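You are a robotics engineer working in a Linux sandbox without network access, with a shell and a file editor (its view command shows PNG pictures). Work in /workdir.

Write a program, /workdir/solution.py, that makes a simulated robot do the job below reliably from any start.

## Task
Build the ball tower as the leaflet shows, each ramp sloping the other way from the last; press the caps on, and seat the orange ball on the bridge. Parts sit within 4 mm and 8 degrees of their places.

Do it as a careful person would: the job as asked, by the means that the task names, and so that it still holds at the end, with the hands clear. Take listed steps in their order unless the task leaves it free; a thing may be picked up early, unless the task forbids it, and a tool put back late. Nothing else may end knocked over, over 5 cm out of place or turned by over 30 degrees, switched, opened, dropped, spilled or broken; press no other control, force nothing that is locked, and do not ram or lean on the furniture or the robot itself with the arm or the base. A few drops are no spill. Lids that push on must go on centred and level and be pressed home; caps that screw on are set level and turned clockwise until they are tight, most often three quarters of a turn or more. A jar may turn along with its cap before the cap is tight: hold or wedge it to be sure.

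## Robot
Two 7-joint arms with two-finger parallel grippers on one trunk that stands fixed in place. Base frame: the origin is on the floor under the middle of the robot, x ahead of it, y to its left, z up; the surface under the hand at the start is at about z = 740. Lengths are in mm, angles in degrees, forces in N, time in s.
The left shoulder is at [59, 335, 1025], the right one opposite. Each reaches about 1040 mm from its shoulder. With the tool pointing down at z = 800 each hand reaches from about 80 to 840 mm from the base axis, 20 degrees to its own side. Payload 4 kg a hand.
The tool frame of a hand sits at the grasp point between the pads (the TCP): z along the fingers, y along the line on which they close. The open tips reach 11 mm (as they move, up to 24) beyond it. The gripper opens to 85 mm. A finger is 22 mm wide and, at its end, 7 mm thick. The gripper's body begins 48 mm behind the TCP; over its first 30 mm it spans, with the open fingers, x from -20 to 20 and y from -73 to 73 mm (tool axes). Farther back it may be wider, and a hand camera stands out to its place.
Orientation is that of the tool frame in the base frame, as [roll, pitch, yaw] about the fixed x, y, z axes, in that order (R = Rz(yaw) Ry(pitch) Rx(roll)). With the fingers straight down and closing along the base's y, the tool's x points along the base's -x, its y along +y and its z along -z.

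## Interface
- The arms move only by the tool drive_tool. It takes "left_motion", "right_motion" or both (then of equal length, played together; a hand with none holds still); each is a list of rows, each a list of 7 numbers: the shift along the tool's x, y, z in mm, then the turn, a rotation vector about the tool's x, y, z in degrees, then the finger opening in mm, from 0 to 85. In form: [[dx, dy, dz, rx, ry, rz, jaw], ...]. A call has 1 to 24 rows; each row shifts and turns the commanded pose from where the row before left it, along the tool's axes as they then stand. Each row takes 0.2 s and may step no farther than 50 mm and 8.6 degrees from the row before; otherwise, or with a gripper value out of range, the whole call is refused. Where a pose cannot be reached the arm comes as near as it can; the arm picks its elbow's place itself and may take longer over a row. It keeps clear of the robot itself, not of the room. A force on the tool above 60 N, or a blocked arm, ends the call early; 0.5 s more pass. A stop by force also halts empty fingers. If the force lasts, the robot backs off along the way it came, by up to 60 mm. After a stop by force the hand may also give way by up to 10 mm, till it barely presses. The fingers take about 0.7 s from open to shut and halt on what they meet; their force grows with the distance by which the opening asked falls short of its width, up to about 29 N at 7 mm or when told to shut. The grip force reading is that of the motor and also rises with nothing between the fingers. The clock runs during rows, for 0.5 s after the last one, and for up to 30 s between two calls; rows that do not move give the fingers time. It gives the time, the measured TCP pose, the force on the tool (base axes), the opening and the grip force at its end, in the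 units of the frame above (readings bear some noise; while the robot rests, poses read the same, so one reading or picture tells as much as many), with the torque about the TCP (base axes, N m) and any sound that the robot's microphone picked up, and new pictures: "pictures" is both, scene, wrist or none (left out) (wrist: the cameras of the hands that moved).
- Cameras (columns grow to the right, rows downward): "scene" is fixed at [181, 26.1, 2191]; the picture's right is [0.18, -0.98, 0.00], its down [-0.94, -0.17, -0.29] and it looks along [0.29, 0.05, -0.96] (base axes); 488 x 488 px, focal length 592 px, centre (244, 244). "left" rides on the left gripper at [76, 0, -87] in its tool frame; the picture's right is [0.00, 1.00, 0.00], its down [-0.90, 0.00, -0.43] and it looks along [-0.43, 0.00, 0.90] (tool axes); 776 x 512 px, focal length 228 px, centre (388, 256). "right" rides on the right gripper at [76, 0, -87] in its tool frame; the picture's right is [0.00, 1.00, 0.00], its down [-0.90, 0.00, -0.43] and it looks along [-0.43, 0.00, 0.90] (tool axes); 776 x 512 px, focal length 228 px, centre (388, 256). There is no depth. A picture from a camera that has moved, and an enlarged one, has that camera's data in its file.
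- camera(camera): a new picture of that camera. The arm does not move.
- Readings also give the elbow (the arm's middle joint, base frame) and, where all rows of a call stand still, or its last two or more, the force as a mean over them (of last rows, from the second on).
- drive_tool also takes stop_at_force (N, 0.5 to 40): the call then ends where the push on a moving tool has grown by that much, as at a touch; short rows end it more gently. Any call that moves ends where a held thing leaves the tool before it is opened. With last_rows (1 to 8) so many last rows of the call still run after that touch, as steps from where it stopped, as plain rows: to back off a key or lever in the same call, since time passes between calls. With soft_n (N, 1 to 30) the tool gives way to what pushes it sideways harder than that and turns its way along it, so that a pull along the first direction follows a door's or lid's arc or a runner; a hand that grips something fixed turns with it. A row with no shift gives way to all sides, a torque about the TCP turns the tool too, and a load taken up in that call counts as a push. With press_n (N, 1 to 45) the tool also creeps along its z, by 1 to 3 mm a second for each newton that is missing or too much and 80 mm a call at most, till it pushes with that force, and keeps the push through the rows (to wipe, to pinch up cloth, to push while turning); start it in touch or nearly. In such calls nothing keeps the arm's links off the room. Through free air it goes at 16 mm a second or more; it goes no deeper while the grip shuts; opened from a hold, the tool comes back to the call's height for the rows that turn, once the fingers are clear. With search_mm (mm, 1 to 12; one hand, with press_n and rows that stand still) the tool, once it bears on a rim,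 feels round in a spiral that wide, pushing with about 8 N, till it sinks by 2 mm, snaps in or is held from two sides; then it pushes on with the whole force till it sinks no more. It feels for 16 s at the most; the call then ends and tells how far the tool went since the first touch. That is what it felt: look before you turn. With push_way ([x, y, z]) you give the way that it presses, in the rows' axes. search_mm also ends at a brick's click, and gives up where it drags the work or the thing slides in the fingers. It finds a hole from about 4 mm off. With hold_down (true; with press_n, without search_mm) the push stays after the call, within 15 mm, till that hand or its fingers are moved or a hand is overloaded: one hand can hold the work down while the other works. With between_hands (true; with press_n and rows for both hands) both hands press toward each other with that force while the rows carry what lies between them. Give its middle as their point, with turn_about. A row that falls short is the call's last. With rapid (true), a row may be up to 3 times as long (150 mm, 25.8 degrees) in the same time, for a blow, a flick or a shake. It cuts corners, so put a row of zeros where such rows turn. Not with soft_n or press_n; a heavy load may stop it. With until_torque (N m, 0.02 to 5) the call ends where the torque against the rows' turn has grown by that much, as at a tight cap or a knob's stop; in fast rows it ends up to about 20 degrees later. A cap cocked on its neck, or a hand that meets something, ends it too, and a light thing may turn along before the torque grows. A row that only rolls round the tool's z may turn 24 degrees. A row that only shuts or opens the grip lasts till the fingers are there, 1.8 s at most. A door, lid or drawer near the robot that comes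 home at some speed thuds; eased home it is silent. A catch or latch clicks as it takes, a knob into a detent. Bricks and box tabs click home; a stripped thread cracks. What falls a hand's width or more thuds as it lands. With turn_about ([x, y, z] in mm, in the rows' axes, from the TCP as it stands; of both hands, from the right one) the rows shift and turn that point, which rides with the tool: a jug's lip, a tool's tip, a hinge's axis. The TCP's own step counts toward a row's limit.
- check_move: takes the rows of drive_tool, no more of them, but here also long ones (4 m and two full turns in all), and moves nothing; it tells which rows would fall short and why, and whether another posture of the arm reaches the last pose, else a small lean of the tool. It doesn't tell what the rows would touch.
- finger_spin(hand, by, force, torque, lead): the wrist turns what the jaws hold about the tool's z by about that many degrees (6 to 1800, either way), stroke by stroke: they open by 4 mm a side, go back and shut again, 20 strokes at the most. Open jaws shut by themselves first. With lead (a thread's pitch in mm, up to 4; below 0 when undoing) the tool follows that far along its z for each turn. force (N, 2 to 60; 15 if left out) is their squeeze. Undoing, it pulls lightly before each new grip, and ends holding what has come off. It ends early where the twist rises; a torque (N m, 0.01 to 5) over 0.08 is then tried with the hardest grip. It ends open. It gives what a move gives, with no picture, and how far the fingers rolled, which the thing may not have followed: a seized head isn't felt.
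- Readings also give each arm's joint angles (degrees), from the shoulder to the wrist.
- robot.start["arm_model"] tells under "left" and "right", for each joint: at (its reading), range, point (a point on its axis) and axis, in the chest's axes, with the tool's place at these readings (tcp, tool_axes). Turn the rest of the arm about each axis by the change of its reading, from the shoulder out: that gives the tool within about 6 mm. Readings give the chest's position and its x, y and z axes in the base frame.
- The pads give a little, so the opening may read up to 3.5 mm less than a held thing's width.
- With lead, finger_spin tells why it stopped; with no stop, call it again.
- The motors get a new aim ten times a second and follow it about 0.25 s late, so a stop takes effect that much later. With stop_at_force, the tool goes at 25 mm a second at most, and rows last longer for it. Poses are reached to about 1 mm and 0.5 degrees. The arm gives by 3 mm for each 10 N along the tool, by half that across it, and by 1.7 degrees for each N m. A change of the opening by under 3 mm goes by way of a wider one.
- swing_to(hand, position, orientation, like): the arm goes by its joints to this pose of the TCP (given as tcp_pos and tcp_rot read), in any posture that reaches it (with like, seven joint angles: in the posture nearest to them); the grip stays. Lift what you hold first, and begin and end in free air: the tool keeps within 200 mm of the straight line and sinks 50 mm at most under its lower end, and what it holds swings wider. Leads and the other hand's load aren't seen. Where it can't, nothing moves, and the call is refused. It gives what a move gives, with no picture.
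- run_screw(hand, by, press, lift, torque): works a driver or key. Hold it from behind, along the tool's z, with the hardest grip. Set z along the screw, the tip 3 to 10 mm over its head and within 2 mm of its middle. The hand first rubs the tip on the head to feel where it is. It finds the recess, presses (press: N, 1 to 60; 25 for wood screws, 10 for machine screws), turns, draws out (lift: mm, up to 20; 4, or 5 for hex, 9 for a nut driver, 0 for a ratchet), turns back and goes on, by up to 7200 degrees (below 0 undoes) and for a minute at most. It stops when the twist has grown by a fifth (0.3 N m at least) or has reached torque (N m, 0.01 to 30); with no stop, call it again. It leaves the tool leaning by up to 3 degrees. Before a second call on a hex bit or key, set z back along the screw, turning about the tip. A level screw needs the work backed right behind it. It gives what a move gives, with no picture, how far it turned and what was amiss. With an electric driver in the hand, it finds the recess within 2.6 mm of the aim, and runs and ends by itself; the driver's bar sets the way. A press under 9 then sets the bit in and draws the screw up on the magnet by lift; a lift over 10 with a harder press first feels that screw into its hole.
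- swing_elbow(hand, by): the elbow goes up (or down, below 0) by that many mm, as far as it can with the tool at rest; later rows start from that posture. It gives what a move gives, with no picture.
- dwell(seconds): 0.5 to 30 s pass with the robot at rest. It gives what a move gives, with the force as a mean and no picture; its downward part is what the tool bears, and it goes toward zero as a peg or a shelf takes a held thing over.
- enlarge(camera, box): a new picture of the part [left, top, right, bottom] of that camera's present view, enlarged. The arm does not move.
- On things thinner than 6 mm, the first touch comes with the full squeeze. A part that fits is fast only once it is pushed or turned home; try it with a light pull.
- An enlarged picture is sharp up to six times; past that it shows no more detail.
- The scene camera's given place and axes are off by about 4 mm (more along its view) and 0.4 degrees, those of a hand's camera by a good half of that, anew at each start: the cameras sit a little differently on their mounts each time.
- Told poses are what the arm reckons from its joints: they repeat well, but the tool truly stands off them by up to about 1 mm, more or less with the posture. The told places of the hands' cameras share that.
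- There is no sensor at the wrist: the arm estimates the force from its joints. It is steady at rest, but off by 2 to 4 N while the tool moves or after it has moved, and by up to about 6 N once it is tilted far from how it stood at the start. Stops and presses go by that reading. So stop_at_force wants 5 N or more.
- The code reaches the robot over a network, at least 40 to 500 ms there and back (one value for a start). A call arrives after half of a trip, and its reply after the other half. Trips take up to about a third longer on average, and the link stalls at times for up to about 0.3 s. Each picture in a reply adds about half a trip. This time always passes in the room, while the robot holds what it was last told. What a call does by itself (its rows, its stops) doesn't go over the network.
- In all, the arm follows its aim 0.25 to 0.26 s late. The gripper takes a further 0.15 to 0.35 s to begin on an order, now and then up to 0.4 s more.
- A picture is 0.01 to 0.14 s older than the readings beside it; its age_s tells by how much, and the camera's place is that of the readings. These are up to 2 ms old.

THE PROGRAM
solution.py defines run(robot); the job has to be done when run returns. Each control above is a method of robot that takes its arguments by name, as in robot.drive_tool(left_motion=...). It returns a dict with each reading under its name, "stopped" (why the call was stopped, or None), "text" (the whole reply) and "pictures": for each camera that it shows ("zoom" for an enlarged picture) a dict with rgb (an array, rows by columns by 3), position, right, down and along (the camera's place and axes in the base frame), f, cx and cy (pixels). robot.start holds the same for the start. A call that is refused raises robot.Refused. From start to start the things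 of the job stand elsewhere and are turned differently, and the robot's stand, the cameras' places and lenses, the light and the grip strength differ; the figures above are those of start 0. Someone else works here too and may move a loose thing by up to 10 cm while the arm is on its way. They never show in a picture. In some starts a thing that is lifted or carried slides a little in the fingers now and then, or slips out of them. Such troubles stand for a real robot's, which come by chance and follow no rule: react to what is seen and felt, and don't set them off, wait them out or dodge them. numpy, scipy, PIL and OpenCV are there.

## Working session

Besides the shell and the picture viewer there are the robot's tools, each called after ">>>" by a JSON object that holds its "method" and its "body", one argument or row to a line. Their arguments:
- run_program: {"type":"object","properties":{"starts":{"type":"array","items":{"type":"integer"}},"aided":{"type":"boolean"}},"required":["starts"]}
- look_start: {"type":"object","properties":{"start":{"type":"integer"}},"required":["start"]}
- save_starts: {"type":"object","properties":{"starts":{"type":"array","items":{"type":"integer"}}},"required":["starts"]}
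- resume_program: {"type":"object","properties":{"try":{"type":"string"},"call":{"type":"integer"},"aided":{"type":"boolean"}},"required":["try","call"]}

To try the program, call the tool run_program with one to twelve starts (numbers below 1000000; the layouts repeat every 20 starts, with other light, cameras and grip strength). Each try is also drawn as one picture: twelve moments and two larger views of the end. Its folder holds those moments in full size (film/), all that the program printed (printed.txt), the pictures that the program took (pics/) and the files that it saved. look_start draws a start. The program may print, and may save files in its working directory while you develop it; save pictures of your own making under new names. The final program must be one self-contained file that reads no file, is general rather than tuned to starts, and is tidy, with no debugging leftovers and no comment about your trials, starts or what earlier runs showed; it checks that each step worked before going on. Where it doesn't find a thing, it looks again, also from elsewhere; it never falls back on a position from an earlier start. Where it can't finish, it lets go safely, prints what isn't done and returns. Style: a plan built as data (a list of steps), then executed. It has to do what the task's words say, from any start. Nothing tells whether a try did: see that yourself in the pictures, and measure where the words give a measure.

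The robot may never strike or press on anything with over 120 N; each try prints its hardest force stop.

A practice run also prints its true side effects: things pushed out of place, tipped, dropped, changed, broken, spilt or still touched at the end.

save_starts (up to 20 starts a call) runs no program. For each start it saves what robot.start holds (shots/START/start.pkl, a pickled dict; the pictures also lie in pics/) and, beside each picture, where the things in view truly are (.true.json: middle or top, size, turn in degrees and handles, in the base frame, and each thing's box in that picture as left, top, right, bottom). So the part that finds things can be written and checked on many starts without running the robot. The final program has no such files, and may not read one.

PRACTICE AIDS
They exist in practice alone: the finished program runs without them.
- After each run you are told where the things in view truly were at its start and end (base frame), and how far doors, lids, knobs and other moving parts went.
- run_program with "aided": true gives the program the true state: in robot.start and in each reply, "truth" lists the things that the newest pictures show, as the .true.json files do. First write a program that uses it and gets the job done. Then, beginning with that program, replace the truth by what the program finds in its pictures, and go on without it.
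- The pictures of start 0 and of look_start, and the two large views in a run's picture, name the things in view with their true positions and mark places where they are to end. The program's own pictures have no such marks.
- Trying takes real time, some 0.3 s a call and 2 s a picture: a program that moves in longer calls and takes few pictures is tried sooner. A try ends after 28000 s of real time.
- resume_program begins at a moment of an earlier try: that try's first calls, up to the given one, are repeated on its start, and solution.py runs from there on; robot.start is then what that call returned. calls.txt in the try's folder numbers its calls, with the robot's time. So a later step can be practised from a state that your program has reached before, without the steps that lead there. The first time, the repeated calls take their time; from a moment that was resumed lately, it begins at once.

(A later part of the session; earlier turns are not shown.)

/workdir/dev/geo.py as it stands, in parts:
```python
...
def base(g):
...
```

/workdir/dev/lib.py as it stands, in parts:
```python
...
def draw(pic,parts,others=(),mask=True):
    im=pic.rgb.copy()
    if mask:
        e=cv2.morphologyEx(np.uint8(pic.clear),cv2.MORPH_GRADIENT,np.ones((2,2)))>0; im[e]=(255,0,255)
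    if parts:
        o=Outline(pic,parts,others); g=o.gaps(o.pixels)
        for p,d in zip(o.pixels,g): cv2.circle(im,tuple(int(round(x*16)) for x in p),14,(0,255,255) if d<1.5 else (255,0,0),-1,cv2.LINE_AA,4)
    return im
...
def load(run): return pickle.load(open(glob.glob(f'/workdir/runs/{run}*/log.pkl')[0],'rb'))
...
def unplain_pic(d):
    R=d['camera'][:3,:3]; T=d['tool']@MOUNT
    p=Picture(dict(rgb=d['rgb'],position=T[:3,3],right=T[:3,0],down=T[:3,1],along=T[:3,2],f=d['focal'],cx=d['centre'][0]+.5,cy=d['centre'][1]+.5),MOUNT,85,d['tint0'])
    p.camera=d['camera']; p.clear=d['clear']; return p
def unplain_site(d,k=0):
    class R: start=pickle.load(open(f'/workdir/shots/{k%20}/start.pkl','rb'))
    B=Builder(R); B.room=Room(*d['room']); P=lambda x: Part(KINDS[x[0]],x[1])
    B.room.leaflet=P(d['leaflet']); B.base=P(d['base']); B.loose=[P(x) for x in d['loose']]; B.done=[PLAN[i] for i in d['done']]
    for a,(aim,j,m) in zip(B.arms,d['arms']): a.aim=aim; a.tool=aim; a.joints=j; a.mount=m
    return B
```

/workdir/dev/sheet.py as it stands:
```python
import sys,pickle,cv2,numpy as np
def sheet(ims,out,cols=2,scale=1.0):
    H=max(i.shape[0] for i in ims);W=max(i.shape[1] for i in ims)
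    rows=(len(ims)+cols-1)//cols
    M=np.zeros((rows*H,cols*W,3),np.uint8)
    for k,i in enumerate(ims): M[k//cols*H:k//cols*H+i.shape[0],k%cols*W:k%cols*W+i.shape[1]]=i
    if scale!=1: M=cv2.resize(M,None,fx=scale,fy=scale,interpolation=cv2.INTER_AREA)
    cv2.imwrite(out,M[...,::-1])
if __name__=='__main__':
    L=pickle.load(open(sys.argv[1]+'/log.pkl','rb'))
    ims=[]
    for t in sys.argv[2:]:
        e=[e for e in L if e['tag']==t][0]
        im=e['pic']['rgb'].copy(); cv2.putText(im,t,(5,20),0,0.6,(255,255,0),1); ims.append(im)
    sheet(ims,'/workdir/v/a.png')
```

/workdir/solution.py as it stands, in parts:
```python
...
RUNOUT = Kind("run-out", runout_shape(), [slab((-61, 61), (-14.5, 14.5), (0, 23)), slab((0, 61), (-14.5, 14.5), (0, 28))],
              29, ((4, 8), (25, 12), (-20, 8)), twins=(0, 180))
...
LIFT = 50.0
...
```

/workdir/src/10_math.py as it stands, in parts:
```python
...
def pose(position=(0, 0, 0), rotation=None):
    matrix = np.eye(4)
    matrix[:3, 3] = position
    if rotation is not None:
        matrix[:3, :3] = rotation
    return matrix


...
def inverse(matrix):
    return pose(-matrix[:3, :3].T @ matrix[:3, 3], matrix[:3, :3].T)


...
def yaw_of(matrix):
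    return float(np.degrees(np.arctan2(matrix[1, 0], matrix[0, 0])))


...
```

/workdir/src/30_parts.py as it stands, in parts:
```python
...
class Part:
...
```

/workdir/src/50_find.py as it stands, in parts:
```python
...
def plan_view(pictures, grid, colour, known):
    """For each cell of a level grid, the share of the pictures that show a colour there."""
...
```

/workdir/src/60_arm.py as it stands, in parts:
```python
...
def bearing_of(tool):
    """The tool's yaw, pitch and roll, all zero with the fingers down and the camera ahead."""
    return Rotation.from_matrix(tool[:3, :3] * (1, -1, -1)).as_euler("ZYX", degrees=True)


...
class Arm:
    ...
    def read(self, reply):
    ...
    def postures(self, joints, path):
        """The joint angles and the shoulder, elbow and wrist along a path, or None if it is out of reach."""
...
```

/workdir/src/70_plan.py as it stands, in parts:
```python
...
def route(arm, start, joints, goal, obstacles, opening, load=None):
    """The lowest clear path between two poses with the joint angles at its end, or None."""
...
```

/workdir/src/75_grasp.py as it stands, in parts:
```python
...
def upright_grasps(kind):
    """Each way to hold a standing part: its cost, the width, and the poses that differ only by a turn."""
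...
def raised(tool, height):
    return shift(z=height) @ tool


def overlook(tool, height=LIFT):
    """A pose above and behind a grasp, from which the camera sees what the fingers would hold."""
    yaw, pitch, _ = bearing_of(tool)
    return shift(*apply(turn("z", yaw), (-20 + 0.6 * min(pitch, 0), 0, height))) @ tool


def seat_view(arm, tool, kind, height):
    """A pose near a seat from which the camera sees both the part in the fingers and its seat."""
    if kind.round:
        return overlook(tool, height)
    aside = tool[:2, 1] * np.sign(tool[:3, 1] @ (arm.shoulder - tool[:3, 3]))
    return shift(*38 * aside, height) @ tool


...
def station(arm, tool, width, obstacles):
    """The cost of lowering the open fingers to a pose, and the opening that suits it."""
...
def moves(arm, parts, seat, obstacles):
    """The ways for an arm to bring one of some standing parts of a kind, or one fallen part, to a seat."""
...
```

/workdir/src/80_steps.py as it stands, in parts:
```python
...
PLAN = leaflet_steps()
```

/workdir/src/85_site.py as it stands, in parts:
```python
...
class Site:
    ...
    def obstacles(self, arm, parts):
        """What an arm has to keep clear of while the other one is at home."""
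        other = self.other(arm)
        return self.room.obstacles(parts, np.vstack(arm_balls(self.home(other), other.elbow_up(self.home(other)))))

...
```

View /workdir/start0/pics/000_scene.png

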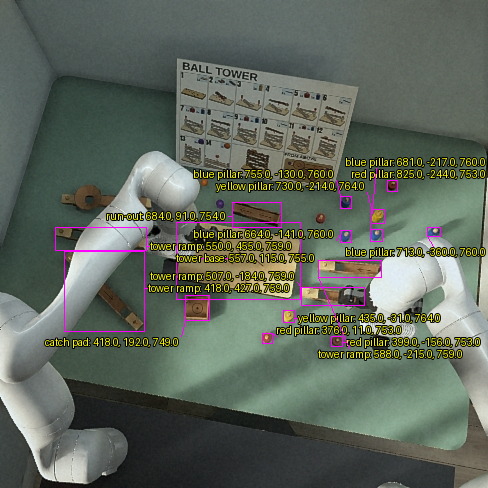

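```bash
cd /workdir && ls runs && cat dev/t16.py dev/t13.py && cat runs/014_start142/printed.txt | head -30 && sed -n 1,60p runs/014_start141/trace.txt
```

```text
002_start0
003_start0
004_start0
005_start0
006_start0
007_start0
008_start20
008_start23
011_start143
011_start158
012_start140
012_start141
012_start142
012_start143
012_start144
012_start145
012_start146
012_start147
012_start148
012_start149
013_start140
014_start140
014_start141
014_start142
014_start147
014_start148
014_start149
exec(open('/workdir/dev/lib.py').read())
DEBUG=1
P,S=pickle.load(open('/workdir/runs/014_start142/d129.pkl','rb')); P=[unplain_pic(p) for p in P]; B=unplain_site(S,142)
B.audit(P); DEBUG=0
B.track_down=lambda *a:None
B.take_stock(P); print(len(B.loose)); DEBUG=1
t=time.time(); H=hints(P,B.room.ground,YELLOW,B.things()+[B.room.leaflet]); print(time.time()-t)
part,sc=recognise(P,YELLOW,*H[0],B.things()); print(part.middle,part.heading,lean_of(part.pose),sc,time.time()-t)
def fake(move):
    print('MOVE',move.arm.hand,'%.1f'%move.cost,move.width,bearing_of(move.part.pose@move.grasp),bearing_of(move.goal@move.grasp),move.goal[:3,3],lean_of(move.goal),'t',time.time()-t)
B.shift_to=fake
base=list(B.loose)
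for kind,lean in ((YELLOW,90),(RED,90),(RED,130),(CAP,90),(CAP,180)):
  for h in (0,100,180):
    part=resting(kind,turn('z',h)@turn('y',lean),np.array([674,-10,0.])); B.loose=base+[part]; t=time.time(); print(kind.name,lean,h,end=' '); B.rearrange(part) or print('NONE',time.time()-t)
for roll in (90,-90,180):
    part=resting(RAMP,turn('z',80)@turn('x',roll),np.array([330,330,0.])); B.loose=base+[part]; t=time.time(); print('ramp',roll,end=' '); B.rearrange(part) or print('NONE',time.time()-t)
exec(open('/workdir/dev/lib.py').read())
k=int(sys.argv[1])
class R: start=pickle.load(open(f'/workdir/shots/{k%20}/start.pkl','rb'))
B=Builder(R); P=survey_pics(f'012_start{k}')
B.room=Room(*load(f'012_start{k}')[0]['table'])
B.room.leaflet,=find(P,B.room.ground,LEAFLET,1,[]); B.base,=find(P,B.room.ground,BASE,1,[B.room.leaflet]); B.done=PLAN[:1]
t=time.time(); B.take_stock(P[:3]+P[3:]); print(time.time()-t,len(B.loose))
for a in B.arms:
    path=between(a.aim,B.home(a)); r=route(a,a.aim,a.joints,B.home(a),B.room.obstacles([]),85); a.aim=B.home(a); a.joints=r[1]
for st in PLAN[1:]:
    t=time.time(); parts=[p for p in B.loose if p.kind is st.kind]; seat=B.base.pose@st.seat
    m=B.choose(parts,seat,B.things())
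    if m: print(st.number,st.kind.name,m.arm.hand,m.part.pose[:2,3],'cost %.1f'%m.cost,bearing_of(m.part.pose@m.grasp),bearing_of(seat@m.spin@m.grasp),m.opening,m.release,'t %.1f'%(time.time()-t)); B.loose.remove(m.part)
    else: print(st.number,st.kind.name,'NONE',[p.pose[:2,3] for p in parts],'t %.1f'%(time.time()-t)); B.loose.remove(parts[0])
    B.done=B.done+[st]
B.done=PLAN[:1]; B.take_stock(P); t=time.time()
for p in B.loose:
    if p.kind is not RING and not B.stays_handy(p): print('blocked',p.kind.name,p.pose[:2,3],[s[:2,3] for s in itertools.islice(B.free_spots(p.kind),3)])
print(time.time()-t)
the yellow pillar does not go onto its seat
no yellow pillar is within reach
   ~~~~~~~~~~~~^^
Refused: 95.1 is not a number from 0 to 85

  32 c16   find leaflet [787.8 114. ] 0 like 0.62 match 0.81 
  32 c16   find leaflet [445.2  61.8] 1 like 0.59 match 0.06 
  32 c16   find leaflet [441.4 176.2] -1 like 0.58 match 0.11 
  32 c16   find leaflet [653.   98.4] 173 like 0.56 match 0.05 
  33 c16   find base [558.2 116. ] -90 like 0.90 match 0.58 
  33 c16   find base [625.7 184.5] -180 like 0.48 match 0.23 
  33 c16   find base [622.3  44.8] 0 like 0.45 match 0.17 
  33 c16   find base [490.7  44.5] 180 like 0.41 match 0.12 
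  52 c25 calib right 4 [ 2.7 -0.3 -4.   0.1  0.1 -0.1] [557.3 114.9 740.6] -89.80402545243236 0.1305849916781646 
  78 c36 calib left 4 [ 1.9  0.  -0.1  0.1  0.1 -0.3] [557.3 115.8 740.7] -89.79699758936702 0.14453885195317173 
  80 c36   find bridge [669.8 545. ] 87 like 0.88 match 0.83 
  81 c36   find ramp [ 572.6 -200. ] 90 like 0.91 match 0.80 
  82 c36   find ramp [561.5 471.3] -84 like 0.90 match 0.77 
  83 c36   find ramp [ 527.3 -239.5] -90 like 0.90 match 0.82 
  84 c36   find ramp [463.9 456.8] -90 like 0.89 match 0.87 
  84 c36   find ramp [462.5 402. ] -91 like 0.72 match 0.53 
  85 c36   find ramp [ 526.5 -303.8] 88 like 0.72 match 0.54 
  86 c36   find ramp [ 572.5 -136.2] -90 like 0.72 match 0.48 
  88 c36   find run-out [707.3 142. ] -33 like 0.88 match 0.90 
  90 c36   find catch pad [732.8   2.8] -170 like 0.92 match 0.95 
  91 c36   find blue pillar [ 850.2 -239.8] 0 like 0.68 match 0.88 
  91 c36   find blue pillar [ 384.4 -162.4] 0 like 0.62 match 0.92 
  91 c36   find blue pillar [738.1 -87.8] 0 like 0.61 match 0.93 
  92 c36   find blue pillar [ 480.8 -203. ] 0 like 0.56 match 0.94 
  92 c36   find red pillar [ 667.1 -273.5] 0 like 0.58 match 0.90 
  93 c36   find red pillar [ 637.5 -344. ] 0 like 0.57 match 0.88 
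  93 c36   find red pillar [ 626.4 -193.3] 0 like 0.56 match 0.89 
  93 c36   find red pillar [ 689.5 -141.2] 0 like 0.56 match 0.93 
  93 c36   find yellow pillar [ 683.6 -402.5] 0 like 0.70 match 0.88 
  94 c36   find yellow pillar [ 737.9 -276.6] 0 like 0.69 match 0.85 
  94 c36   find cap [736.8 331.9] 0 like 0.88 match 0.96 
  94 c36   find cap [408.4 259.8] 0 like 0.87 match 0.98 
  95 c36   find ball [735.8 462.7] 0 like 0.79 match 0.97 
  95 c36   find loose ring [742.4 305.5] 0 like 0.77 match 0.96 
  95 c36 stock 21 1 
 121 c36 STEP 2 catch pad right [732.8   2.8] cost 1.9 [ 10.2 -15.   -0. ] [ 58.2 -15.   -0. ] 72.0 72.0 
 142 c39 pick catch pad [ 0.1 -0.6  0.4] match 0.93 [p1]
 149 c43 width 56.0 
 155 c46 held [ 0.2  0.2  0.4 -0.2 -0.3  0. ] 0.97 seat [ 0.8  0.6 -0.   0.  -0.  -0. ] 0.83 [p2]
 161 c49 down False before [ 0.2 -0.   0.1 -0.   0.   0.1] after [-0.1 -0.6  0.3 -0.   0.   0.1] [-1.5  0.7  3.8] 
 166 c53 placed [ 0.3 -0.1 -0.6  0.1 -0.2  0. ] 0.93 [p3]
 166 c53 STEP 2 run-out left [707.3 142. ] cost 1.7 [-32.6  -0.    0. ] [58.2 -0.  -0. ] 45.0 45.0 
 174 c56 pick run-out [-0.  -0.1  0.6] match 0.88 [p4]
 180 c60 width 28.8 
 188 c63 held [ 0.2  0.7  0.2 -0.2 -0.2 -0. ] 0.85 seat [ 0.3 -0.3 -0.1 -0.  -0.  -0. ] 0.94 [p5]
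 195 c66 down False before [-0.4  0.2 -0.2  0.  -0.3  0.1] after [ 0.  -0.2  0.7  0.  -0.2  0.1] [0.  1.8 1. ] 
 200 c70 placed [-0.7  0.1 -0.8  0.1  0.5 -0.1] 0.87 [p6]
 202 c70 STEP 3 yellow pillar right [ 737.9 -276.6] cost 2.5 [ 45. -30.  -0.] [ 75.2 -30.   -0. ] 39.0 39.0 
 210 c73 pick yellow pillar [-0.4 -0.8 -0.2] match 0.99 [p7]
 217 c77 width 22.4 
 225 c80 held [ 0.5 -0.   0.  -0.2 -0.3 -0.2] 0.98 seat [-0.2 -1.   0.1 -0.  -0.  -0. ] 0.97 [p8]
 231 c83 down False before [-0.8 -0.3 -0.2  0.  -0.3  0. ] after [-0.1  0.1  0.6 -0.  -0.2 -0.1] [0.3 1.7 3.3] 
 237 c87 placed [-0.3 -0.3 -1.8 -0.3  0.1  0. ] 0.95 [p9]
 238 c87 STEP 3 yellow pillar right [ 683.6 -402.5] cost 0.1 [15.  0. -0.] [15.2 -0.   0. ] 39.0 39.0 
 245 c89 pick yellow pillar [-0.3 -0.7 -0.2] match 0.97 [p10]
 252 c93 width 22.4 
 262 c96 held [-1.3 -0.2  1.2  0.2  0.5 -0. ] 0.91 seat [-0.2 -1.  -0.2 -0.  -0.   0. ] 0.85 [p11]
 268 c99 down False before [0.1 0.4 0.2 0.1 0.  0.2] after [-0.7 -0.3  1.6  0.1 -0.1  0.2] [-2.  -2.   0.6] 
 274 c103 placed [-0.3 -0.2 -1.8  0.1  0.3  0. ] 0.95 [p12]
 276 c103 STEP 4 ramp left [561.5 471.3] cost 1.3 [-84.3   0.   -0. ] [-89.8   0.    0. ] 45.0 45.0 
```

>>> {"method": "run_program", "body": {
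  "starts": [142,148,150,151,152,153],
  "aided": true
}}

```text
start 142: the program ran to its end; ended at 691 s after 359 calls; force stops 0; side effects: none; picture: runs/015_start142/film.png
truly, at the start (base frame, mm): tower base middle [449.0, 59.0, 755.0], turned -2.0 degrees; run-out middle [646.0, -250.0, 754.0], turned -76.0 degrees; catch pad middle [705.0, -123.0, 749.0], turned -155.0 degrees; yellow pillar middle [516.0, -505.0, 764.0], turned -135.0 degrees; yellow pillar middle [702.0, -363.0, 764.0], turned -53.0 degrees; tower ramp middle [445.0, 312.0, 759.0], turned -114.0 degrees; blue pillar middle [363.0, -63.0, 760.0], turned 127.0 degrees; red pillar middle [665.0, -492.0, 753.0], turned -174.0 degrees; tower ramp middle [512.0, -276.0, 759.0], turned -93.0 degrees; blue pillar middle [633.0, -111.0, 760.0], turned -171.0 degrees; red pillar middle [293.0, -221.0, 753.0], turned 90.0 degrees; tower ramp middle [571.0, 302.0, 759.0], turned -86.0 degrees; blue pillar middle [716.0, -229.0, 760.0], turned -117.0 degrees; red pillar middle [635.0, 46.0, 753.0], turned 63.0 degrees; tower ramp middle [577.0, -180.0, 759.0], turned 87.0 degrees; blue pillar middle [333.0, -292.0, 760.0], turned -34.0 degrees
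truly, at the end (base frame, mm): tower base middle [450.0, 59.0, 755.0], turned -2.0 degrees; run-out middle [412.0, 81.0, 774.0], turned 146.0 degrees; catch pad middle [487.0, 31.0, 769.0], turned -34.0 degrees; yellow pillar middle [566.0, 100.0, 784.0], turned -122.0 degrees; yellow pillar middle [336.0, 109.0, 784.0], turned -56.0 degrees; tower ramp middle [451.0, 105.0, 861.0], turned 178.0 degrees; blue pillar middle [336.0, 109.0, 832.0], turned 123.0 degrees; red pillar middle [336.0, 110.0, 970.0], turned -172.0 degrees; tower ramp middle [451.0, 105.0, 948.0], turned 178.0 degrees; blue pillar middle [337.0, 110.0, 919.0], turned -171.0 degrees; red pillar middle [566.0, 100.0, 926.0], turned 133.0 degrees; tower ramp middle [451.0, 105.0, 817.0], turned -2.0 degrees; blue pillar middle [566.0, 100.0, 963.0], turned -119.0 degrees; red pillar middle [566.0, 100.0, 839.0], turned 60.0 degrees; tower ramp middle [452.0, 105.0, 904.0], turned -2.0 degrees; blue pillar middle [566.0, 100.0, 875.0], turned -36.0 degrees
Setback: the right arm stopped: stopped in row 1 (right hand): the held thing left the tool; the commanded pose is now the measured one.
The tower stands, with its caps on and the ball on the bridge.

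start 148: the program ran to its end; ended at 645 s after 336 calls; force stops 0; side effects: none; picture: runs/015_start148/film.png
truly, at the start (base frame, mm): tower base middle [497.0, 48.0, 755.0], turned 179.0 degrees; run-out middle [709.0, 55.0, 754.0], turned -92.0 degrees; catch pad middle [703.0, -58.0, 749.0], turned -21.0 degrees; yellow pillar middle [635.0, -152.0, 764.0], turned -66.0 degrees; yellow pillar middle [599.0, -98.0, 764.0], turned -26.0 degrees; tower ramp middle [391.0, 271.0, 759.0], turned 15.0 degrees; blue pillar middle [477.0, -329.0, 760.0], turned -112.0 degrees; red pillar middle [715.0, -193.0, 753.0], turned -101.0 degrees; tower ramp middle [551.0, -491.0, 759.0], turned -175.0 degrees; blue pillar middle [669.0, -412.0, 760.0], turned -91.0 degrees; red pillar middle [770.0, -528.0, 753.0], turned 85.0 degrees; tower ramp middle [579.0, 365.0, 759.0], turned -88.0 degrees; blue pillar middle [667.0, -221.0, 760.0], turned 18.0 degrees; red pillar middle [386.0, -200.0, 753.0], turned -148.0 degrees; tower ramp middle [568.0, -307.0, 759.0], turned 82.0 degrees; blue pillar middle [688.0, -350.0, 760.0], turned 87.0 degrees
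truly, at the end (base frame, mm): tower base middle [497.0, 48.0, 755.0], turned 179.0 degrees; run-out middle [534.0, 27.0, 774.0], turned -33.0 degrees; catch pad middle [459.0, 76.0, 769.0], turned 147.0 degrees; yellow pillar middle [611.0, 1.0, 784.0], turned -67.0 degrees; yellow pillar middle [381.0, 5.0, 784.0], turned -27.0 degrees; tower ramp middle [494.0, 3.0, 948.0], turned -2.0 degrees; blue pillar middle [379.0, 6.0, 963.0], turned -114.0 degrees; red pillar middle [610.0, 0.0, 882.0], turned -103.0 degrees; tower ramp middle [496.0, 3.0, 817.0], turned 179.0 degrees; blue pillar middle [609.0, 0.0, 919.0], turned -93.0 degrees; red pillar middle [609.0, 0.0, 970.0], turned 144.0 degrees; tower ramp middle [494.0, 3.0, 904.0], turned 178.0 degrees; blue pillar middle [610.0, 0.0, 832.0], turned 17.0 degrees; red pillar middle [380.0, 6.0, 839.0], turned -122.0 degrees; tower ramp middle [495.0, 3.0, 861.0], turned -1.0 degrees; blue pillar middle [380.0, 6.0, 875.0], turned 101.0 degrees
The tower stands, with its caps on and the ball on the bridge.

start 150: the program ran to its end; ended at 741 s after 366 calls; force stops 0; side effects: none; picture: runs/015_start150/film.png
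truly, at the start (base frame, mm): tower base middle [545.0, -6.0, 755.0], turned -89.0 degrees; run-out middle [727.0, 63.0, 754.0], turned 83.0 degrees; catch pad middle [708.0, -104.0, 749.0], turned 120.0 degrees; yellow pillar middle [737.0, -300.0, 764.0], turned -161.0 degrees; yellow pillar middle [687.0, -476.0, 764.0], turned 13.0 degrees; tower ramp middle [327.0, 262.0, 759.0], turned -83.0 degrees; blue pillar middle [397.0, 8.0, 760.0], turned -93.0 degrees; red pillar middle [719.0, -236.0, 753.0], turned 91.0 degrees; tower ramp middle [456.0, -337.0, 759.0], turned -89.0 degrees; blue pillar middle [368.0, -178.0, 760.0], turned -22.0 degrees; red pillar middle [676.0, -396.0, 753.0], turned -74.0 degrees; tower ramp middle [562.0, 376.0, 759.0], turned -98.0 degrees; blue pillar middle [796.0, -234.0, 760.0], turned 46.0 degrees; red pillar middle [675.0, -269.0, 753.0], turned 127.0 degrees; tower ramp middle [557.0, -306.0, 759.0], turned 96.0 degrees; blue pillar middle [632.0, -203.0, 760.0], turned -41.0 degrees
truly, at the end (base frame, mm): tower base middle [545.0, -6.0, 755.0], turned -88.0 degrees; run-out middle [565.0, 32.0, 774.0], turned 60.0 degrees; catch pad middle [518.0, -45.0, 769.0], turned -120.0 degrees; yellow pillar middle [587.0, 110.0, 784.0], turned -128.0 degrees; yellow pillar middle [593.0, -120.0, 784.0], turned 14.0 degrees; tower ramp middle [590.0, -5.0, 817.0], turned -88.0 degrees; blue pillar middle [587.0, 109.0, 832.0], turned -91.0 degrees; red pillar middle [587.0, 109.0, 882.0], turned 91.0 degrees; tower ramp middle [590.0, -7.0, 948.0], turned 92.0 degrees; blue pillar middle [587.0, 108.0, 919.0], turned -20.0 degrees; red pillar middle [594.0, -122.0, 926.0], turned -74.0 degrees; tower ramp middle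 [590.0, -6.0, 904.0], turned -88.0 degrees; blue pillar middle [594.0, -122.0, 963.0], turned 48.0 degrees; red pillar middle [586.0, 107.0, 970.0], turned 130.0 degrees; tower ramp middle [590.0, -6.0, 861.0], turned 92.0 degrees; blue pillar middle [594.0, -121.0, 875.0], turned -38.0 degrees
Setback: the ramp is not where it was.
The tower stands, with its caps on and the ball on the bridge.

start 151: the program ran to its end; ended at 946 s after 485 calls; force stops 0; side effects: none; picture: runs/015_start151/film.png
truly, at the start (base frame, mm): tower base middle [595.0, 187.0, 755.0], turned -91.0 degrees; run-out middle [451.0, 226.0, 754.0], turned -90.0 degrees; catch pad middle [735.0, 73.0, 749.0], turned 178.0 degrees; yellow pillar middle [696.0, -155.0, 764.0], turned 70.0 degrees; yellow pillar middle [677.0, -22.0, 764.0], turned 38.0 degrees; tower ramp middle [399.0, 450.0, 759.0], turned 21.0 degrees; blue pillar middle [748.0, -280.0, 760.0], turned 78.0 degrees; red pillar middle [677.0, -232.0, 753.0], turned -145.0 degrees; tower ramp middle [532.0, -192.0, 759.0], turned -86.0 degrees; blue pillar middle [891.0, -261.0, 760.0], turned 7.0 degrees; red pillar middle [401.0, -112.0, 753.0], turned -114.0 degrees; tower ramp middle [588.0, 482.0, 759.0], turned -83.0 degrees; blue pillar middle [764.0, 161.0, 760.0], turned 71.0 degrees; red pillar middle [382.0, 46.0, 753.0], turned 41.0 degrees; tower ramp middle [620.0, -180.0, 759.0], turned 87.0 degrees; blue pillar middle [744.0, -151.0, 760.0], turned 173.0 degrees
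truly, at the end (base frame, mm): tower base middle [596.0, 187.0, 755.0], turned -91.0 degrees; run-out middle [617.0, 225.0, 774.0], turned 56.0 degrees; catch pad middle [567.0, 149.0, 769.0], turned -123.0 degrees; yellow pillar middle [638.0, 71.0, 784.0], turned 68.0 degrees; yellow pillar middle [644.0, 301.0, 784.0], turned 7.0 degrees; tower ramp middle [641.0, 187.0, 861.0], turned 88.0 degrees; blue pillar middle [644.0, 303.0, 919.0], turned 137.0 degrees; red pillar middle [638.0, 73.0, 926.0], turned -148.0 degrees; tower ramp middle [641.0, 188.0, 904.0], turned -91.0 degrees; blue pillar middle [638.0, 74.0, 963.0], turned 22.0 degrees; red pillar middle [638.0, 72.0, 839.0], turned -113.0 degrees; tower ramp middle [641.0, 186.0, 817.0], turned -91.0 degrees; blue pillar middle [644.0, 302.0, 832.0], turned 69.0 degrees; red pillar middle [644.0, 302.0, 882.0], turned 39.0 degrees; tower ramp middle [641.0, 188.0, 948.0], turned 89.0 degrees; blue pillar middle [638.0, 72.0, 875.0], turned 171.0 degrees
Setback: no cap is within reach.
Setback: the left arm finds no clear way.
Setback: the left arm finds no clear way.
Setback: the left arm finds no clear way.
Setback: the left arm finds no clear way.
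Setback: the left arm finds no clear way.
Not done: cap (step 13), cap (step 13), ball (step 14).

start 152: the program ran to its end; ended at 333 s after 142 calls; force stops 0; side effects: none; picture: runs/015_start152/film.png
truly, at the start (base frame, mm): tower base middle [449.0, 114.0, 755.0], turned 110.0 degrees; run-out middle [707.0, 157.0, 754.0], turned 76.0 degrees; catch pad middle [637.0, 1.0, 749.0], turned -71.0 degrees; yellow pillar middle [775.0, -267.0, 764.0], turned -47.0 degrees; yellow pillar middle [885.0, -110.0, 764.0], turned 38.0 degrees; tower ramp middle [439.0, 462.0, 759.0], turned -53.0 degrees; blue pillar middle [835.0, -136.0, 760.0], turned -70.0 degrees; red pillar middle [437.0, -99.0, 753.0], turned -88.0 degrees; tower ramp middle [409.0, -258.0, 759.0], turned 133.0 degrees; blue pillar middle [679.0, -283.0, 760.0], turned 97.0 degrees; red pillar middle [659.0, -79.0, 753.0], turned -127.0 degrees; tower ramp middle [593.0, 441.0, 759.0], turned -90.0 degrees; blue pillar middle [757.0, -123.0, 760.0], turned 7.0 degrees; red pillar middle [675.0, -331.0, 753.0], turned -11.0 degrees; tower ramp middle [579.0, -245.0, 759.0], turned 93.0 degrees; blue pillar middle [729.0, -360.0, 760.0], turned -115.0 degrees
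truly, at the end (base frame, mm): tower base middle [449.0, 114.0, 755.0], turned 110.0 degrees; run-out middle [707.0, 157.0, 754.0], turned 76.0 degrees; catch pad middle [462.0, 158.0, 769.0], turned 78.0 degrees; yellow pillar middle [775.0, -267.0, 764.0], turned -47.0 degrees; yellow pillar middle [885.0, -110.0, 764.0], turned 38.0 degrees; tower ramp middle [439.0, 462.0, 759.0], turned -53.0 degrees; blue pillar middle [835.0, -136.0, 760.0], turned -70.0 degrees; red pillar middle [437.0, -99.0, 753.0], turned -88.0 degrees; tower ramp middle [409.0, -258.0, 759.0], turned 133.0 degrees; blue pillar middle [679.0, -283.0, 760.0], turned 97.0 degrees; red pillar middle [659.0, -79.0, 753.0], turned -127.0 degrees; tower ramp middle [593.0, 441.0, 759.0], turned -90.0 degrees; blue pillar middle [757.0, -123.0, 760.0], turned 7.0 degrees; red pillar middle [675.0, -331.0, 753.0], turned -11.0 degrees; tower ramp middle [579.0, -245.0, 759.0], turned 93.0 degrees; blue pillar middle [729.0, -360.0, 760.0], turned -115.0 degrees
Setback: no run-out is within reach.
Setback: no run-out is within reach.
Setback: no run-out is within reach.
Setback: no run-out is within reach.
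Setback: no run-out is within reach.
Setback: no run-out is within reach.
Not done: run-out (step 2), yellow pillar (step 3), yellow pillar (step 3), ramp (step 4), blue pillar (step 5), red pillar (step 5), ramp (step 6), blue pillar (step 7), red pillar (step 7), ramp (step 8), blue pillar (step 9), red pillar (step 9), ramp (step 10), blue pillar (step 11), red pillar (step 11), bridge (step 12), cap (step 13), cap (step 13), ball (step 14).

start 153: the program ran to its end; ended at 650 s after 337 calls; force stops 0; side effects: none; picture: runs/015_start153/film.png
truly, at the start (base frame, mm): tower base middle [386.0, -74.0, 755.0], turned -150.0 degrees; run-out middle [698.0, 0.0, 754.0], turned -118.0 degrees; catch pad middle [692.0, -145.0, 749.0], turned 35.0 degrees; yellow pillar middle [634.0, -294.0, 764.0], turned 163.0 degrees; yellow pillar middle [696.0, -345.0, 764.0], turned 115.0 degrees; tower ramp middle [503.0, 267.0, 759.0], turned 88.0 degrees; blue pillar middle [571.0, -276.0, 760.0], turned 115.0 degrees; red pillar middle [846.0, -358.0, 753.0], turned -176.0 degrees; tower ramp middle [447.0, -465.0, 759.0], turned 107.0 degrees; blue pillar middle [644.0, -343.0, 760.0], turned -55.0 degrees; red pillar middle [751.0, -307.0, 753.0], turned -122.0 degrees; tower ramp middle [572.0, 252.0, 759.0], turned -82.0 degrees; blue pillar middle [624.0, -218.0, 760.0], turned 1.0 degrees; red pillar middle [895.0, -430.0, 753.0], turned -47.0 degrees; tower ramp middle [581.0, -437.0, 759.0], turned 89.0 degrees; blue pillar middle [652.0, -535.0, 760.0], turned -10.0 degrees
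truly, at the end (base frame, mm): tower base middle [386.0, -74.0, 755.0], turned -150.0 degrees; run-out middle [430.0, -73.0, 774.0], turned -2.0 degrees; catch pad middle [340.0, -69.0, 769.0], turned 178.0 degrees; yellow pillar middle [309.0, -170.0, 784.0], turned 177.0 degrees; yellow pillar middle [509.0, -56.0, 784.0], turned 115.0 degrees; tower ramp middle [411.0, -112.0, 948.0], turned 30.0 degrees; blue pillar middle [310.0, -169.0, 875.0], turned 113.0 degrees; red pillar middle [311.0, -169.0, 926.0], turned -117.0 degrees; tower ramp middle [409.0, -113.0, 817.0], turned -150.0 degrees; blue pillar middle [511.0, -55.0, 919.0], turned -61.0 degrees; red pillar middle [510.0, -55.0, 882.0], turned -118.0 degrees; tower ramp middle [410.0, -112.0, 904.0], turned -150.0 degrees; blue pillar middle [509.0, -55.0, 832.0], turned 0.0 degrees; tower ramp middle [410.0, -112.0, 861.0], turned 30.0 degrees; blue pillar middle [311.0, -168.0, 963.0], turned 4.0 degrees; red pillar middle [310.0, -170.0, 839.0], turned 86.0 degrees
The tower stands, with its caps on and the ball on the bridge.
```

```bash
cd /workdir && grep -v "find " runs/015_start151/trace.txt | sed -n '1,12p' | cut -c1-170; echo ...; grep -v "find " runs/015_start151/trace.txt | tail -42 | cut -c1-170; echo; grep -v "find " runs/015_start152/trace.txt | sed -n '1,22p' | cut -c1-170
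```

```text
  52 c24 calib right 4 [ 0.9  0.2 -1.4  0.2  0.1  0. ] [595.4 187.9 740.2] -91.2373388834506 0.16184853553691764 
  75 c34 calib left 4 [ 0.8 -1.3  2.9  0.1  0.1 -0.2] [595.9 187.5 740.4] -91.17051435891246 0.16124424384519181 
  88 c34 stock 21 1 
 107 c34 STEP 0 cap left [732.4 280. ] cost 1.6 [-15.   0.   0.] [-15.   0.  -0.] 37.0 37.0 
 125 c36 pick cap [ 0.2 -1.4 -0.1] match 0.95 [p1]
 131 c40 width 20.8 
 138 c43 held [-0.  -0.4  0.6 -0.   0.5 -0. ] 0.92 
 142 c44 down False [ 0.1  0.9 -0.4 -0.  -0.1  0. ] [-2.1  0.8  4.7] 20.8 
 148 c48 placed [-0.5 -0.9 -0.5  0.   0.2  0. ] off 1.1 0.93 [p2]
 167 c48 STEP 0 ball left [768.2 213.4] cost 2.6 [  0. -15.   0.] [ 45. -15.  -0.] 35.0 35.0 
 182 c50 pick ball [-0.6 -1.7  0.1] match 1.00 [p3]
 188 c54 width 18.8 
...
1203 c415 TROUBLE the left arm finds no clear way 
1239 c432 dump 
1240 c432 audit base [595.5 188.7 740.4] 0.89 
1240 c432 audit 13 cap 0.00 
1240 c432 audit 12 bridge 0.80 
1241 c432 audit 2 run-out 0.84 
1241 c432 audit 2 catch pad 0.89 
1242 c432 stock 3 18 
1242 c432 view [p80]
1243 c432 view [p81]
1243 c432 view [p82]
1243 c432 view [p83]
1243 c432 view [p84]
1243 c432 view [p85]
1245 c432 STEP 13 cap left [713.1 330.8] cost 5.6 [-75. -45.   0.] [-76.3 -45.    0. ] 37.0 37.0 
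1256 c435 pick cap [-0.9 -2.4 -0.2] match 1.00 [p86]
1263 c439 width 20.8 
1272 c444 TROUBLE the left arm finds no clear way 
1305 c462 dump 
1306 c462 audit base [596.  188.4 740.4] 0.88 
1306 c462 audit 12 bridge 0.81 
1306 c462 audit 2 run-out 0.82 
1306 c462 audit 2 catch pad 0.88 
1308 c462   hint cap [648. 303. 991.] 0.0 0.86 
1308 c462   hint cap [708. 291. 881.] 0.0 0.72 
1308 c462   hint cap [678. 297. 941.] 0.0 0.41 
1308 c462   hint cap [753. 288. 841.] 0.0 0.26 
1329 c469   recognise cap [644.6 304.3 990.8] 0 179 0.95 [p87]
1329 c469   recognise cap [644.6 304.3 990.8] 0 179 0.95 [p88]
1329 c469   recognise cap [644.6 304.3 990.8] 0 179 0.95 [p89]
1329 c469   dump 
1329 c469 stock 4 18 
1329 c469 view [p90]
1329 c469 view [p91]
1329 c469 view [p92]
1329 c469 view [p93]
1329 c469 view [p94]
1330 c469 view [p95]
1331 c469 STEP 13 cap left [713.2 330.1] cost 5.7 [-75. -45.   0.] [-76.5 -45.    0. ] 37.0 37.0 
1346 c472 pick cap [-0.5 -1.5 -0.2] match 0.98 [p96]
1353 c476 width 20.8 
1363 c481 TROUBLE the left arm finds no clear way 

  59 c26 calib right 4 [-0.1  1.7 -1.1  0.1 -0.   0.3] [448.7 113.4 739.7] 109.27370885062496 0.16551611192281981 
  83 c36 calib left 4 [ 3.5 -0.7  0.1  0.1  0.1  0.3] [449.4 113.9 739.9] 109.5017176734244 0.1843043825170501 
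  95 c36 stock 21 1 
 104 c36 STEP 2 catch pad left [637.    0.6] cost 2.1 [-71.4  -0.   -0. ] [77.5  0.  -0. ] 72.0 72.0 
 121 c38 pick catch pad [ 0.1  1.5 -0.4] match 0.97 [p1]
 128 c42 width 56.0 
 138 c45 held [ 0.1 -0.1 -0.3 -0.  -0.   0. ] 0.97 
 138 c45 seat [-0.2 -0.9  0.1] 0.90 [p2]
 142 c46 down False [ 0.2 -0.3  0.2 -0.   0.  -0.1] [-0.7  1.7  0.8] 56.0 
 148 c50 placed [-0.8  0.2 -0.4 -0.1  0.3  0.1] off 1.1 0.96 [p3]
 149 c50 TROUBLE no run-out is within reach 
 178 c66 dump 
 179 c66 audit base [449.3 113.4 739.9] 0.92 
 179 c66 audit 2 catch pad 0.91 
 188 c66 stock 20 2 
 188 c66 view [p4]
 189 c66 view [p5]
 189 c66 view [p6]
 189 c66 view [p7]
 189 c66 view [p8]
 189 c66 view [p9]
 190 c66 TROUBLE no run-out is within reach 
```

View /workdir/runs/015_start151/film.png

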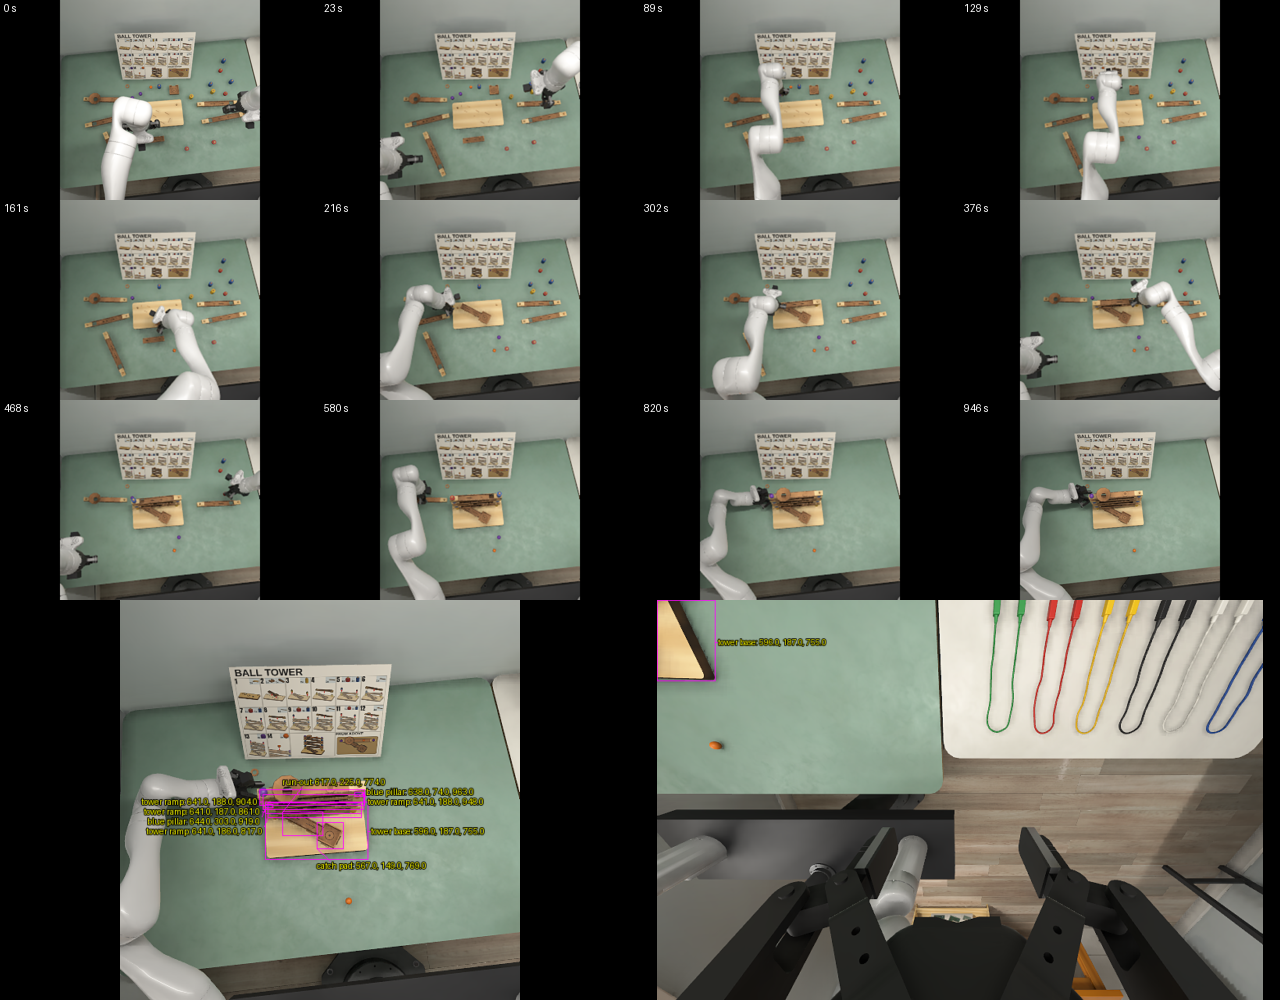

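```bash
cd /workdir && cat > dev/t17.py <<'E'
exec(open('/workdir/dev/lib.py').read())
def explain(B,parts,seat,hover=30,n=8):
    things=B.things()
    options=[m for arm in B.arms for m in moves(arm,parts,seat,B.obstacles(arm,things))]; options.sort(key=lambda m:m.cost)
    print(len(options),'options')
    for move in options[:n]:
        arm,kind=move.arm,move.part.kind
        start,end=move.part.pose@move.grasp,move.goal@move.grasp
        there=route(arm,arm.aim,arm.joints,overlook(start),B.obstacles(arm,things),move.opening)
        lifted=there and arm.postures(there[1],[raised(start,LIFT),start,raised(start,LIFT)])
        across=lifted and route(arm,raised(start,LIFT),lifted[-1][0],seat_view(arm,end,kind,hover),B.obstacles(arm,[t for t in things if t is not move.part]),move.width,Part(kind,inverse(move.grasp)))
        last=across and arm.postures(across[1],[raised(end,15),end,raised(end,LIFT),overlook(end)])
        print(arm.hand,'%.1f'%move.cost,start[:3,3],bearing_of(start),end[:3,3],bearing_of(end),bool(there),bool(lifted),bool(across),bool(last),there and there[1].round())
if __name__=='__main__':
  P,S=pickle.load(open('/workdir/runs/015_start152/d066.pkl','rb')); B=unplain_site(S,152)
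  print(B.room.far,B.room.right,B.room.left,B.room.leaflet.pose[:3,3],yaw_of(B.room.leaflet.pose))
  for p in B.loose: print(p.kind.name,p.pose[:2,3].round(),end='; ')
  explain(B,[p for p in B.loose if p.kind is RUNOUT],B.base.pose@PLAN[2].seat)
  part=[p for p in B.loose if p.kind is RUNOUT][0]
  for arm in B.arms:
    ob=B.obstacles(arm,B.things())
    for c,w,g in list(upright_grasps(RUNOUT))[:10]:
        print(arm.hand,c,bearing_of(part.pose@g[0]),station(arm,part.pose@g[0],w,ob),station(arm,B.base.pose@PLAN[2].seat@g[0],w,ob))
E
python3 dev/t17.py; grep -v "find " runs/015_start151/trace.txt | grep -n -B8 -A22 "no cap is" | cut -c1-150; ls runs/015_start151/*.pkl
```

```text
988.0 -486.0 706.0 [975.82 131.54 740.  ] 177.12148827931733
bridge [657. 430.]; ramp [593. 441.]; ramp [439. 462.]; ramp [ 409. -257.]; ramp [ 579. -246.]; run-out [707. 156.]; blue pillar [ 836. -138.]; blue pillar [ 757. -125.]; blue pillar [ 728. -362.]; blue pillar [ 679. -284.]; red pillar [438. -99.]; red pillar [ 714. -198.]; red pillar [659. -80.]; red pillar [ 675. -332.]; yellow pillar [ 775. -269.]; yellow pillar [ 886. -111.]; cap [650. 270.]; cap [791. 465.]; ball [768. 392.]; loose ring [742. 304.]; 0 options
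left 0.0 [76.1  0.  -0. ] (inf, 29) (np.float64(0.40029780514075447), np.float64(45.0))
left 0.0 [-103.9   -0.     0. ] (inf, 29) (np.float64(1.0913539344308403), np.float64(45.0))
left 1.0 [ 76.1 -15.   -0. ] (inf, 29) (np.float64(0.54179201287728), np.float64(45.0))
left 1.0 [-103.9  -15.     0. ] (inf, 29) (np.float64(1.2731562659068727), np.float64(45.0))
left 2.0 [ 76.1 -30.   -0. ] (inf, 29) (np.float64(0.7057562027513696), np.float64(45.0))
left 2.0 [-103.9  -30.     0. ] (inf, 29) (np.float64(1.4247970826151084), np.float64(45.0))
left 3.0 [ 76.1 -45.   -0. ] (inf, 29) (np.float64(0.8651924577920601), np.float64(45.0))
left 3.0 [-103.9  -45.     0. ] (inf, 29) (np.float64(1.5423028106472583), np.float64(45.0))
left 2.0 [76.1 15.  -0. ] (inf, 29) (np.float64(0.3031993644776837), np.float64(45.0))
left 2.0 [-103.9   15.     0. ] (inf, 29) (np.float64(0.9152015765603927), np.float64(45.0))
right 0.0 [76.1  0.  -0. ] (inf, 29) (np.float64(1.8523389121321956), np.float64(45.0))
right 0.0 [-103.9   -0.     0. ] (inf, 29) (np.float64(0.08697027815352265), np.float64(45.0))
right 1.0 [ 76.1 -15.   -0. ] (inf, 29) (np.float64(2.0457199925942633), np.float64(45.0))
right 1.0 [-103.9  -15.     0. ] (inf, 29) (np.float64(0.37254579751112726), np.float64(45.0))
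right 2.0 [ 76.1 -30.   -0. ] (inf, 29) (inf, 29)
right 2.0 [-103.9  -30.     0. ] (inf, 29) (np.float64(1.6352203565486467), np.float64(45.0))
right 3.0 [ 76.1 -45.   -0. ] (np.float64(inf), np.float64(34.0)) (inf, 29)
right 3.0 [-103.9  -45.     0. ] (inf, 29) (np.float64(0.2541833236969323), np.float64(45.0))
right 2.0 [76.1 15.  -0. ] (inf, 29) (np.float64(1.9661752245674966), np.float64(45.0))
right 2.0 [-103.9   15.     0. ] (inf, 29) (np.float64(0.06593433797835052), np.float64(45.0))
136- 822 c313 pick cap [ 0.3  0.6 -0.1] match 0.95 [p56]
137- 829 c317 width 20.8 
138- 842 c321 held [ 0.   0.2 -0.2  0.   0.4  0. ] 0.94 
139- 842 c321 seat [ 0.5 -0.1 -0.3] 0.98 [p57]
140- 852 c322 down False [ 0.  -0.5  0.1 -0.1 -0.  -0.2] [1.  0.2 2.3] 20.8 
141- 864 c323   ! drive_tool  snap 
142- 864 c323 press 15 [ 0.  -0.9 -0.   0.4 -0.1 -0.2] [ 0.5  0.8 13.4] 1 
143- 884 c328 placed [-0.   0.5 -0.8  0.2 -0.   0. ] off 0.9 1.00 [p58]
144: 944 c328 TROUBLE no cap is within reach 
145-1011 c345 dump 
146-1012 c345 audit base [595.8 188.  740.4] 0.89 
147-1012 c345 audit 13 cap 0.90 
148-1013 c345 audit 2 run-out 0.83 
149-1013 c345 audit 2 catch pad 0.87 
150-1014 c345 stock 3 19 
151-1014 c345 view [p59]
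152-1014 c345 view [p60]
153-1014 c345 view [p61]
154-1014 c345 view [p62]
155-1014 c345 view [p63]
156-1015 c345 view [p64]
157-1021 c345 STEP 0 cap left [711.7 329.7] cost 6.4 [-75. -45.   0.] [-90. -45.  -0.] 37.0 37.0 
158-1043 c348 pick cap [-0.5 -1.5 -0.2] match 0.99 [p65]
159-1052 c352 width 20.8 
160-1063 c357 TROUBLE the left arm finds no clear way 
161-1094 c374 dump 
162-1095 c374 audit base [594.7 188.7 740.4] 0.85 
163-1095 c374 audit 13 cap 0.86 
164-1095 c374 audit 2 run-out 0.82 
165-1096 c374 audit 2 catch pad 0.87 
166-1097 c374 stock 3 19 
runs/015_start151/d345.pkl
runs/015_start151/d374.pkl
runs/015_start151/d403.pkl
runs/015_start151/d432.pkl
runs/015_start151/d462.pkl
runs/015_start151/d469.pkl
runs/015_start151/truth.pkl
```

```bash
cd /workdir && grep -h "find leaflet" runs/015*/trace.txt | cut -c1-100 | awk '$NF>0.2'; grep "find leaflet" runs/015_start152/trace.txt; cat > dev/t18.py <<'E'
__name__='x'
exec(open('/workdir/dev/t17.py').read())
P,S=pickle.load(open('/workdir/runs/015_start152/d066.pkl','rb')); P=[unplain_pic(p) for p in P]; B=unplain_site(S,152)
grid=B.room.ground
v=plan_view(P,grid,'paper',[])
cv2.imwrite('v/b.png',cv2.resize(np.uint8(v[::-1,::-1]*255),None,fx=2,fy=2))
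sheet([draw(p,[B.room.leaflet]) for p in P],3,'v/a.png') if 0 else None
ims=[cv2.resize(draw(p,[B.room.leaflet]),(517,341)) for p in P]
a=np.vstack([np.hstack(ims[:3]),np.hstack(ims[3:])]); b=cv2.cvtColor(cv2.imread('v/b.png'),cv2.COLOR_BGR2RGB)
b=np.pad(b,((0,0),(0,a.shape[1]-b.shape[1]),(0,0)))
cv2.imwrite('v/a.png',np.vstack([a,b])[...,::-1])
E
python3 dev/t18.py
```

```text
  34 c16   find leaflet [788.3   6.2] 2 like 0.62 match 0.80 
  34 c16   find leaflet [769.7 -12. ] -1 like 0.63 match 0.76 
  33 c16   find leaflet [788.1  14.6] 0 like 0.61 match 0.83 
  30 c15   find leaflet [825.2 171.2] -5 like 0.68 match 0.86 
  34 c16   find leaflet [975.9 133.9] 177 like 0.61 match 1.00 
  31 c15   find leaflet [792.2 -83. ] 0 like 0.60 match 0.79 
  31 c15   find leaflet [ 405.2 -152.4] 120 like 0.59 match 0.36 
  31 c15   find leaflet [ 980.9 -310.7] 86 like 0.51 match 0.37 
  34 c16   find leaflet [975.9 133.9] 177 like 0.61 match 1.00 
```

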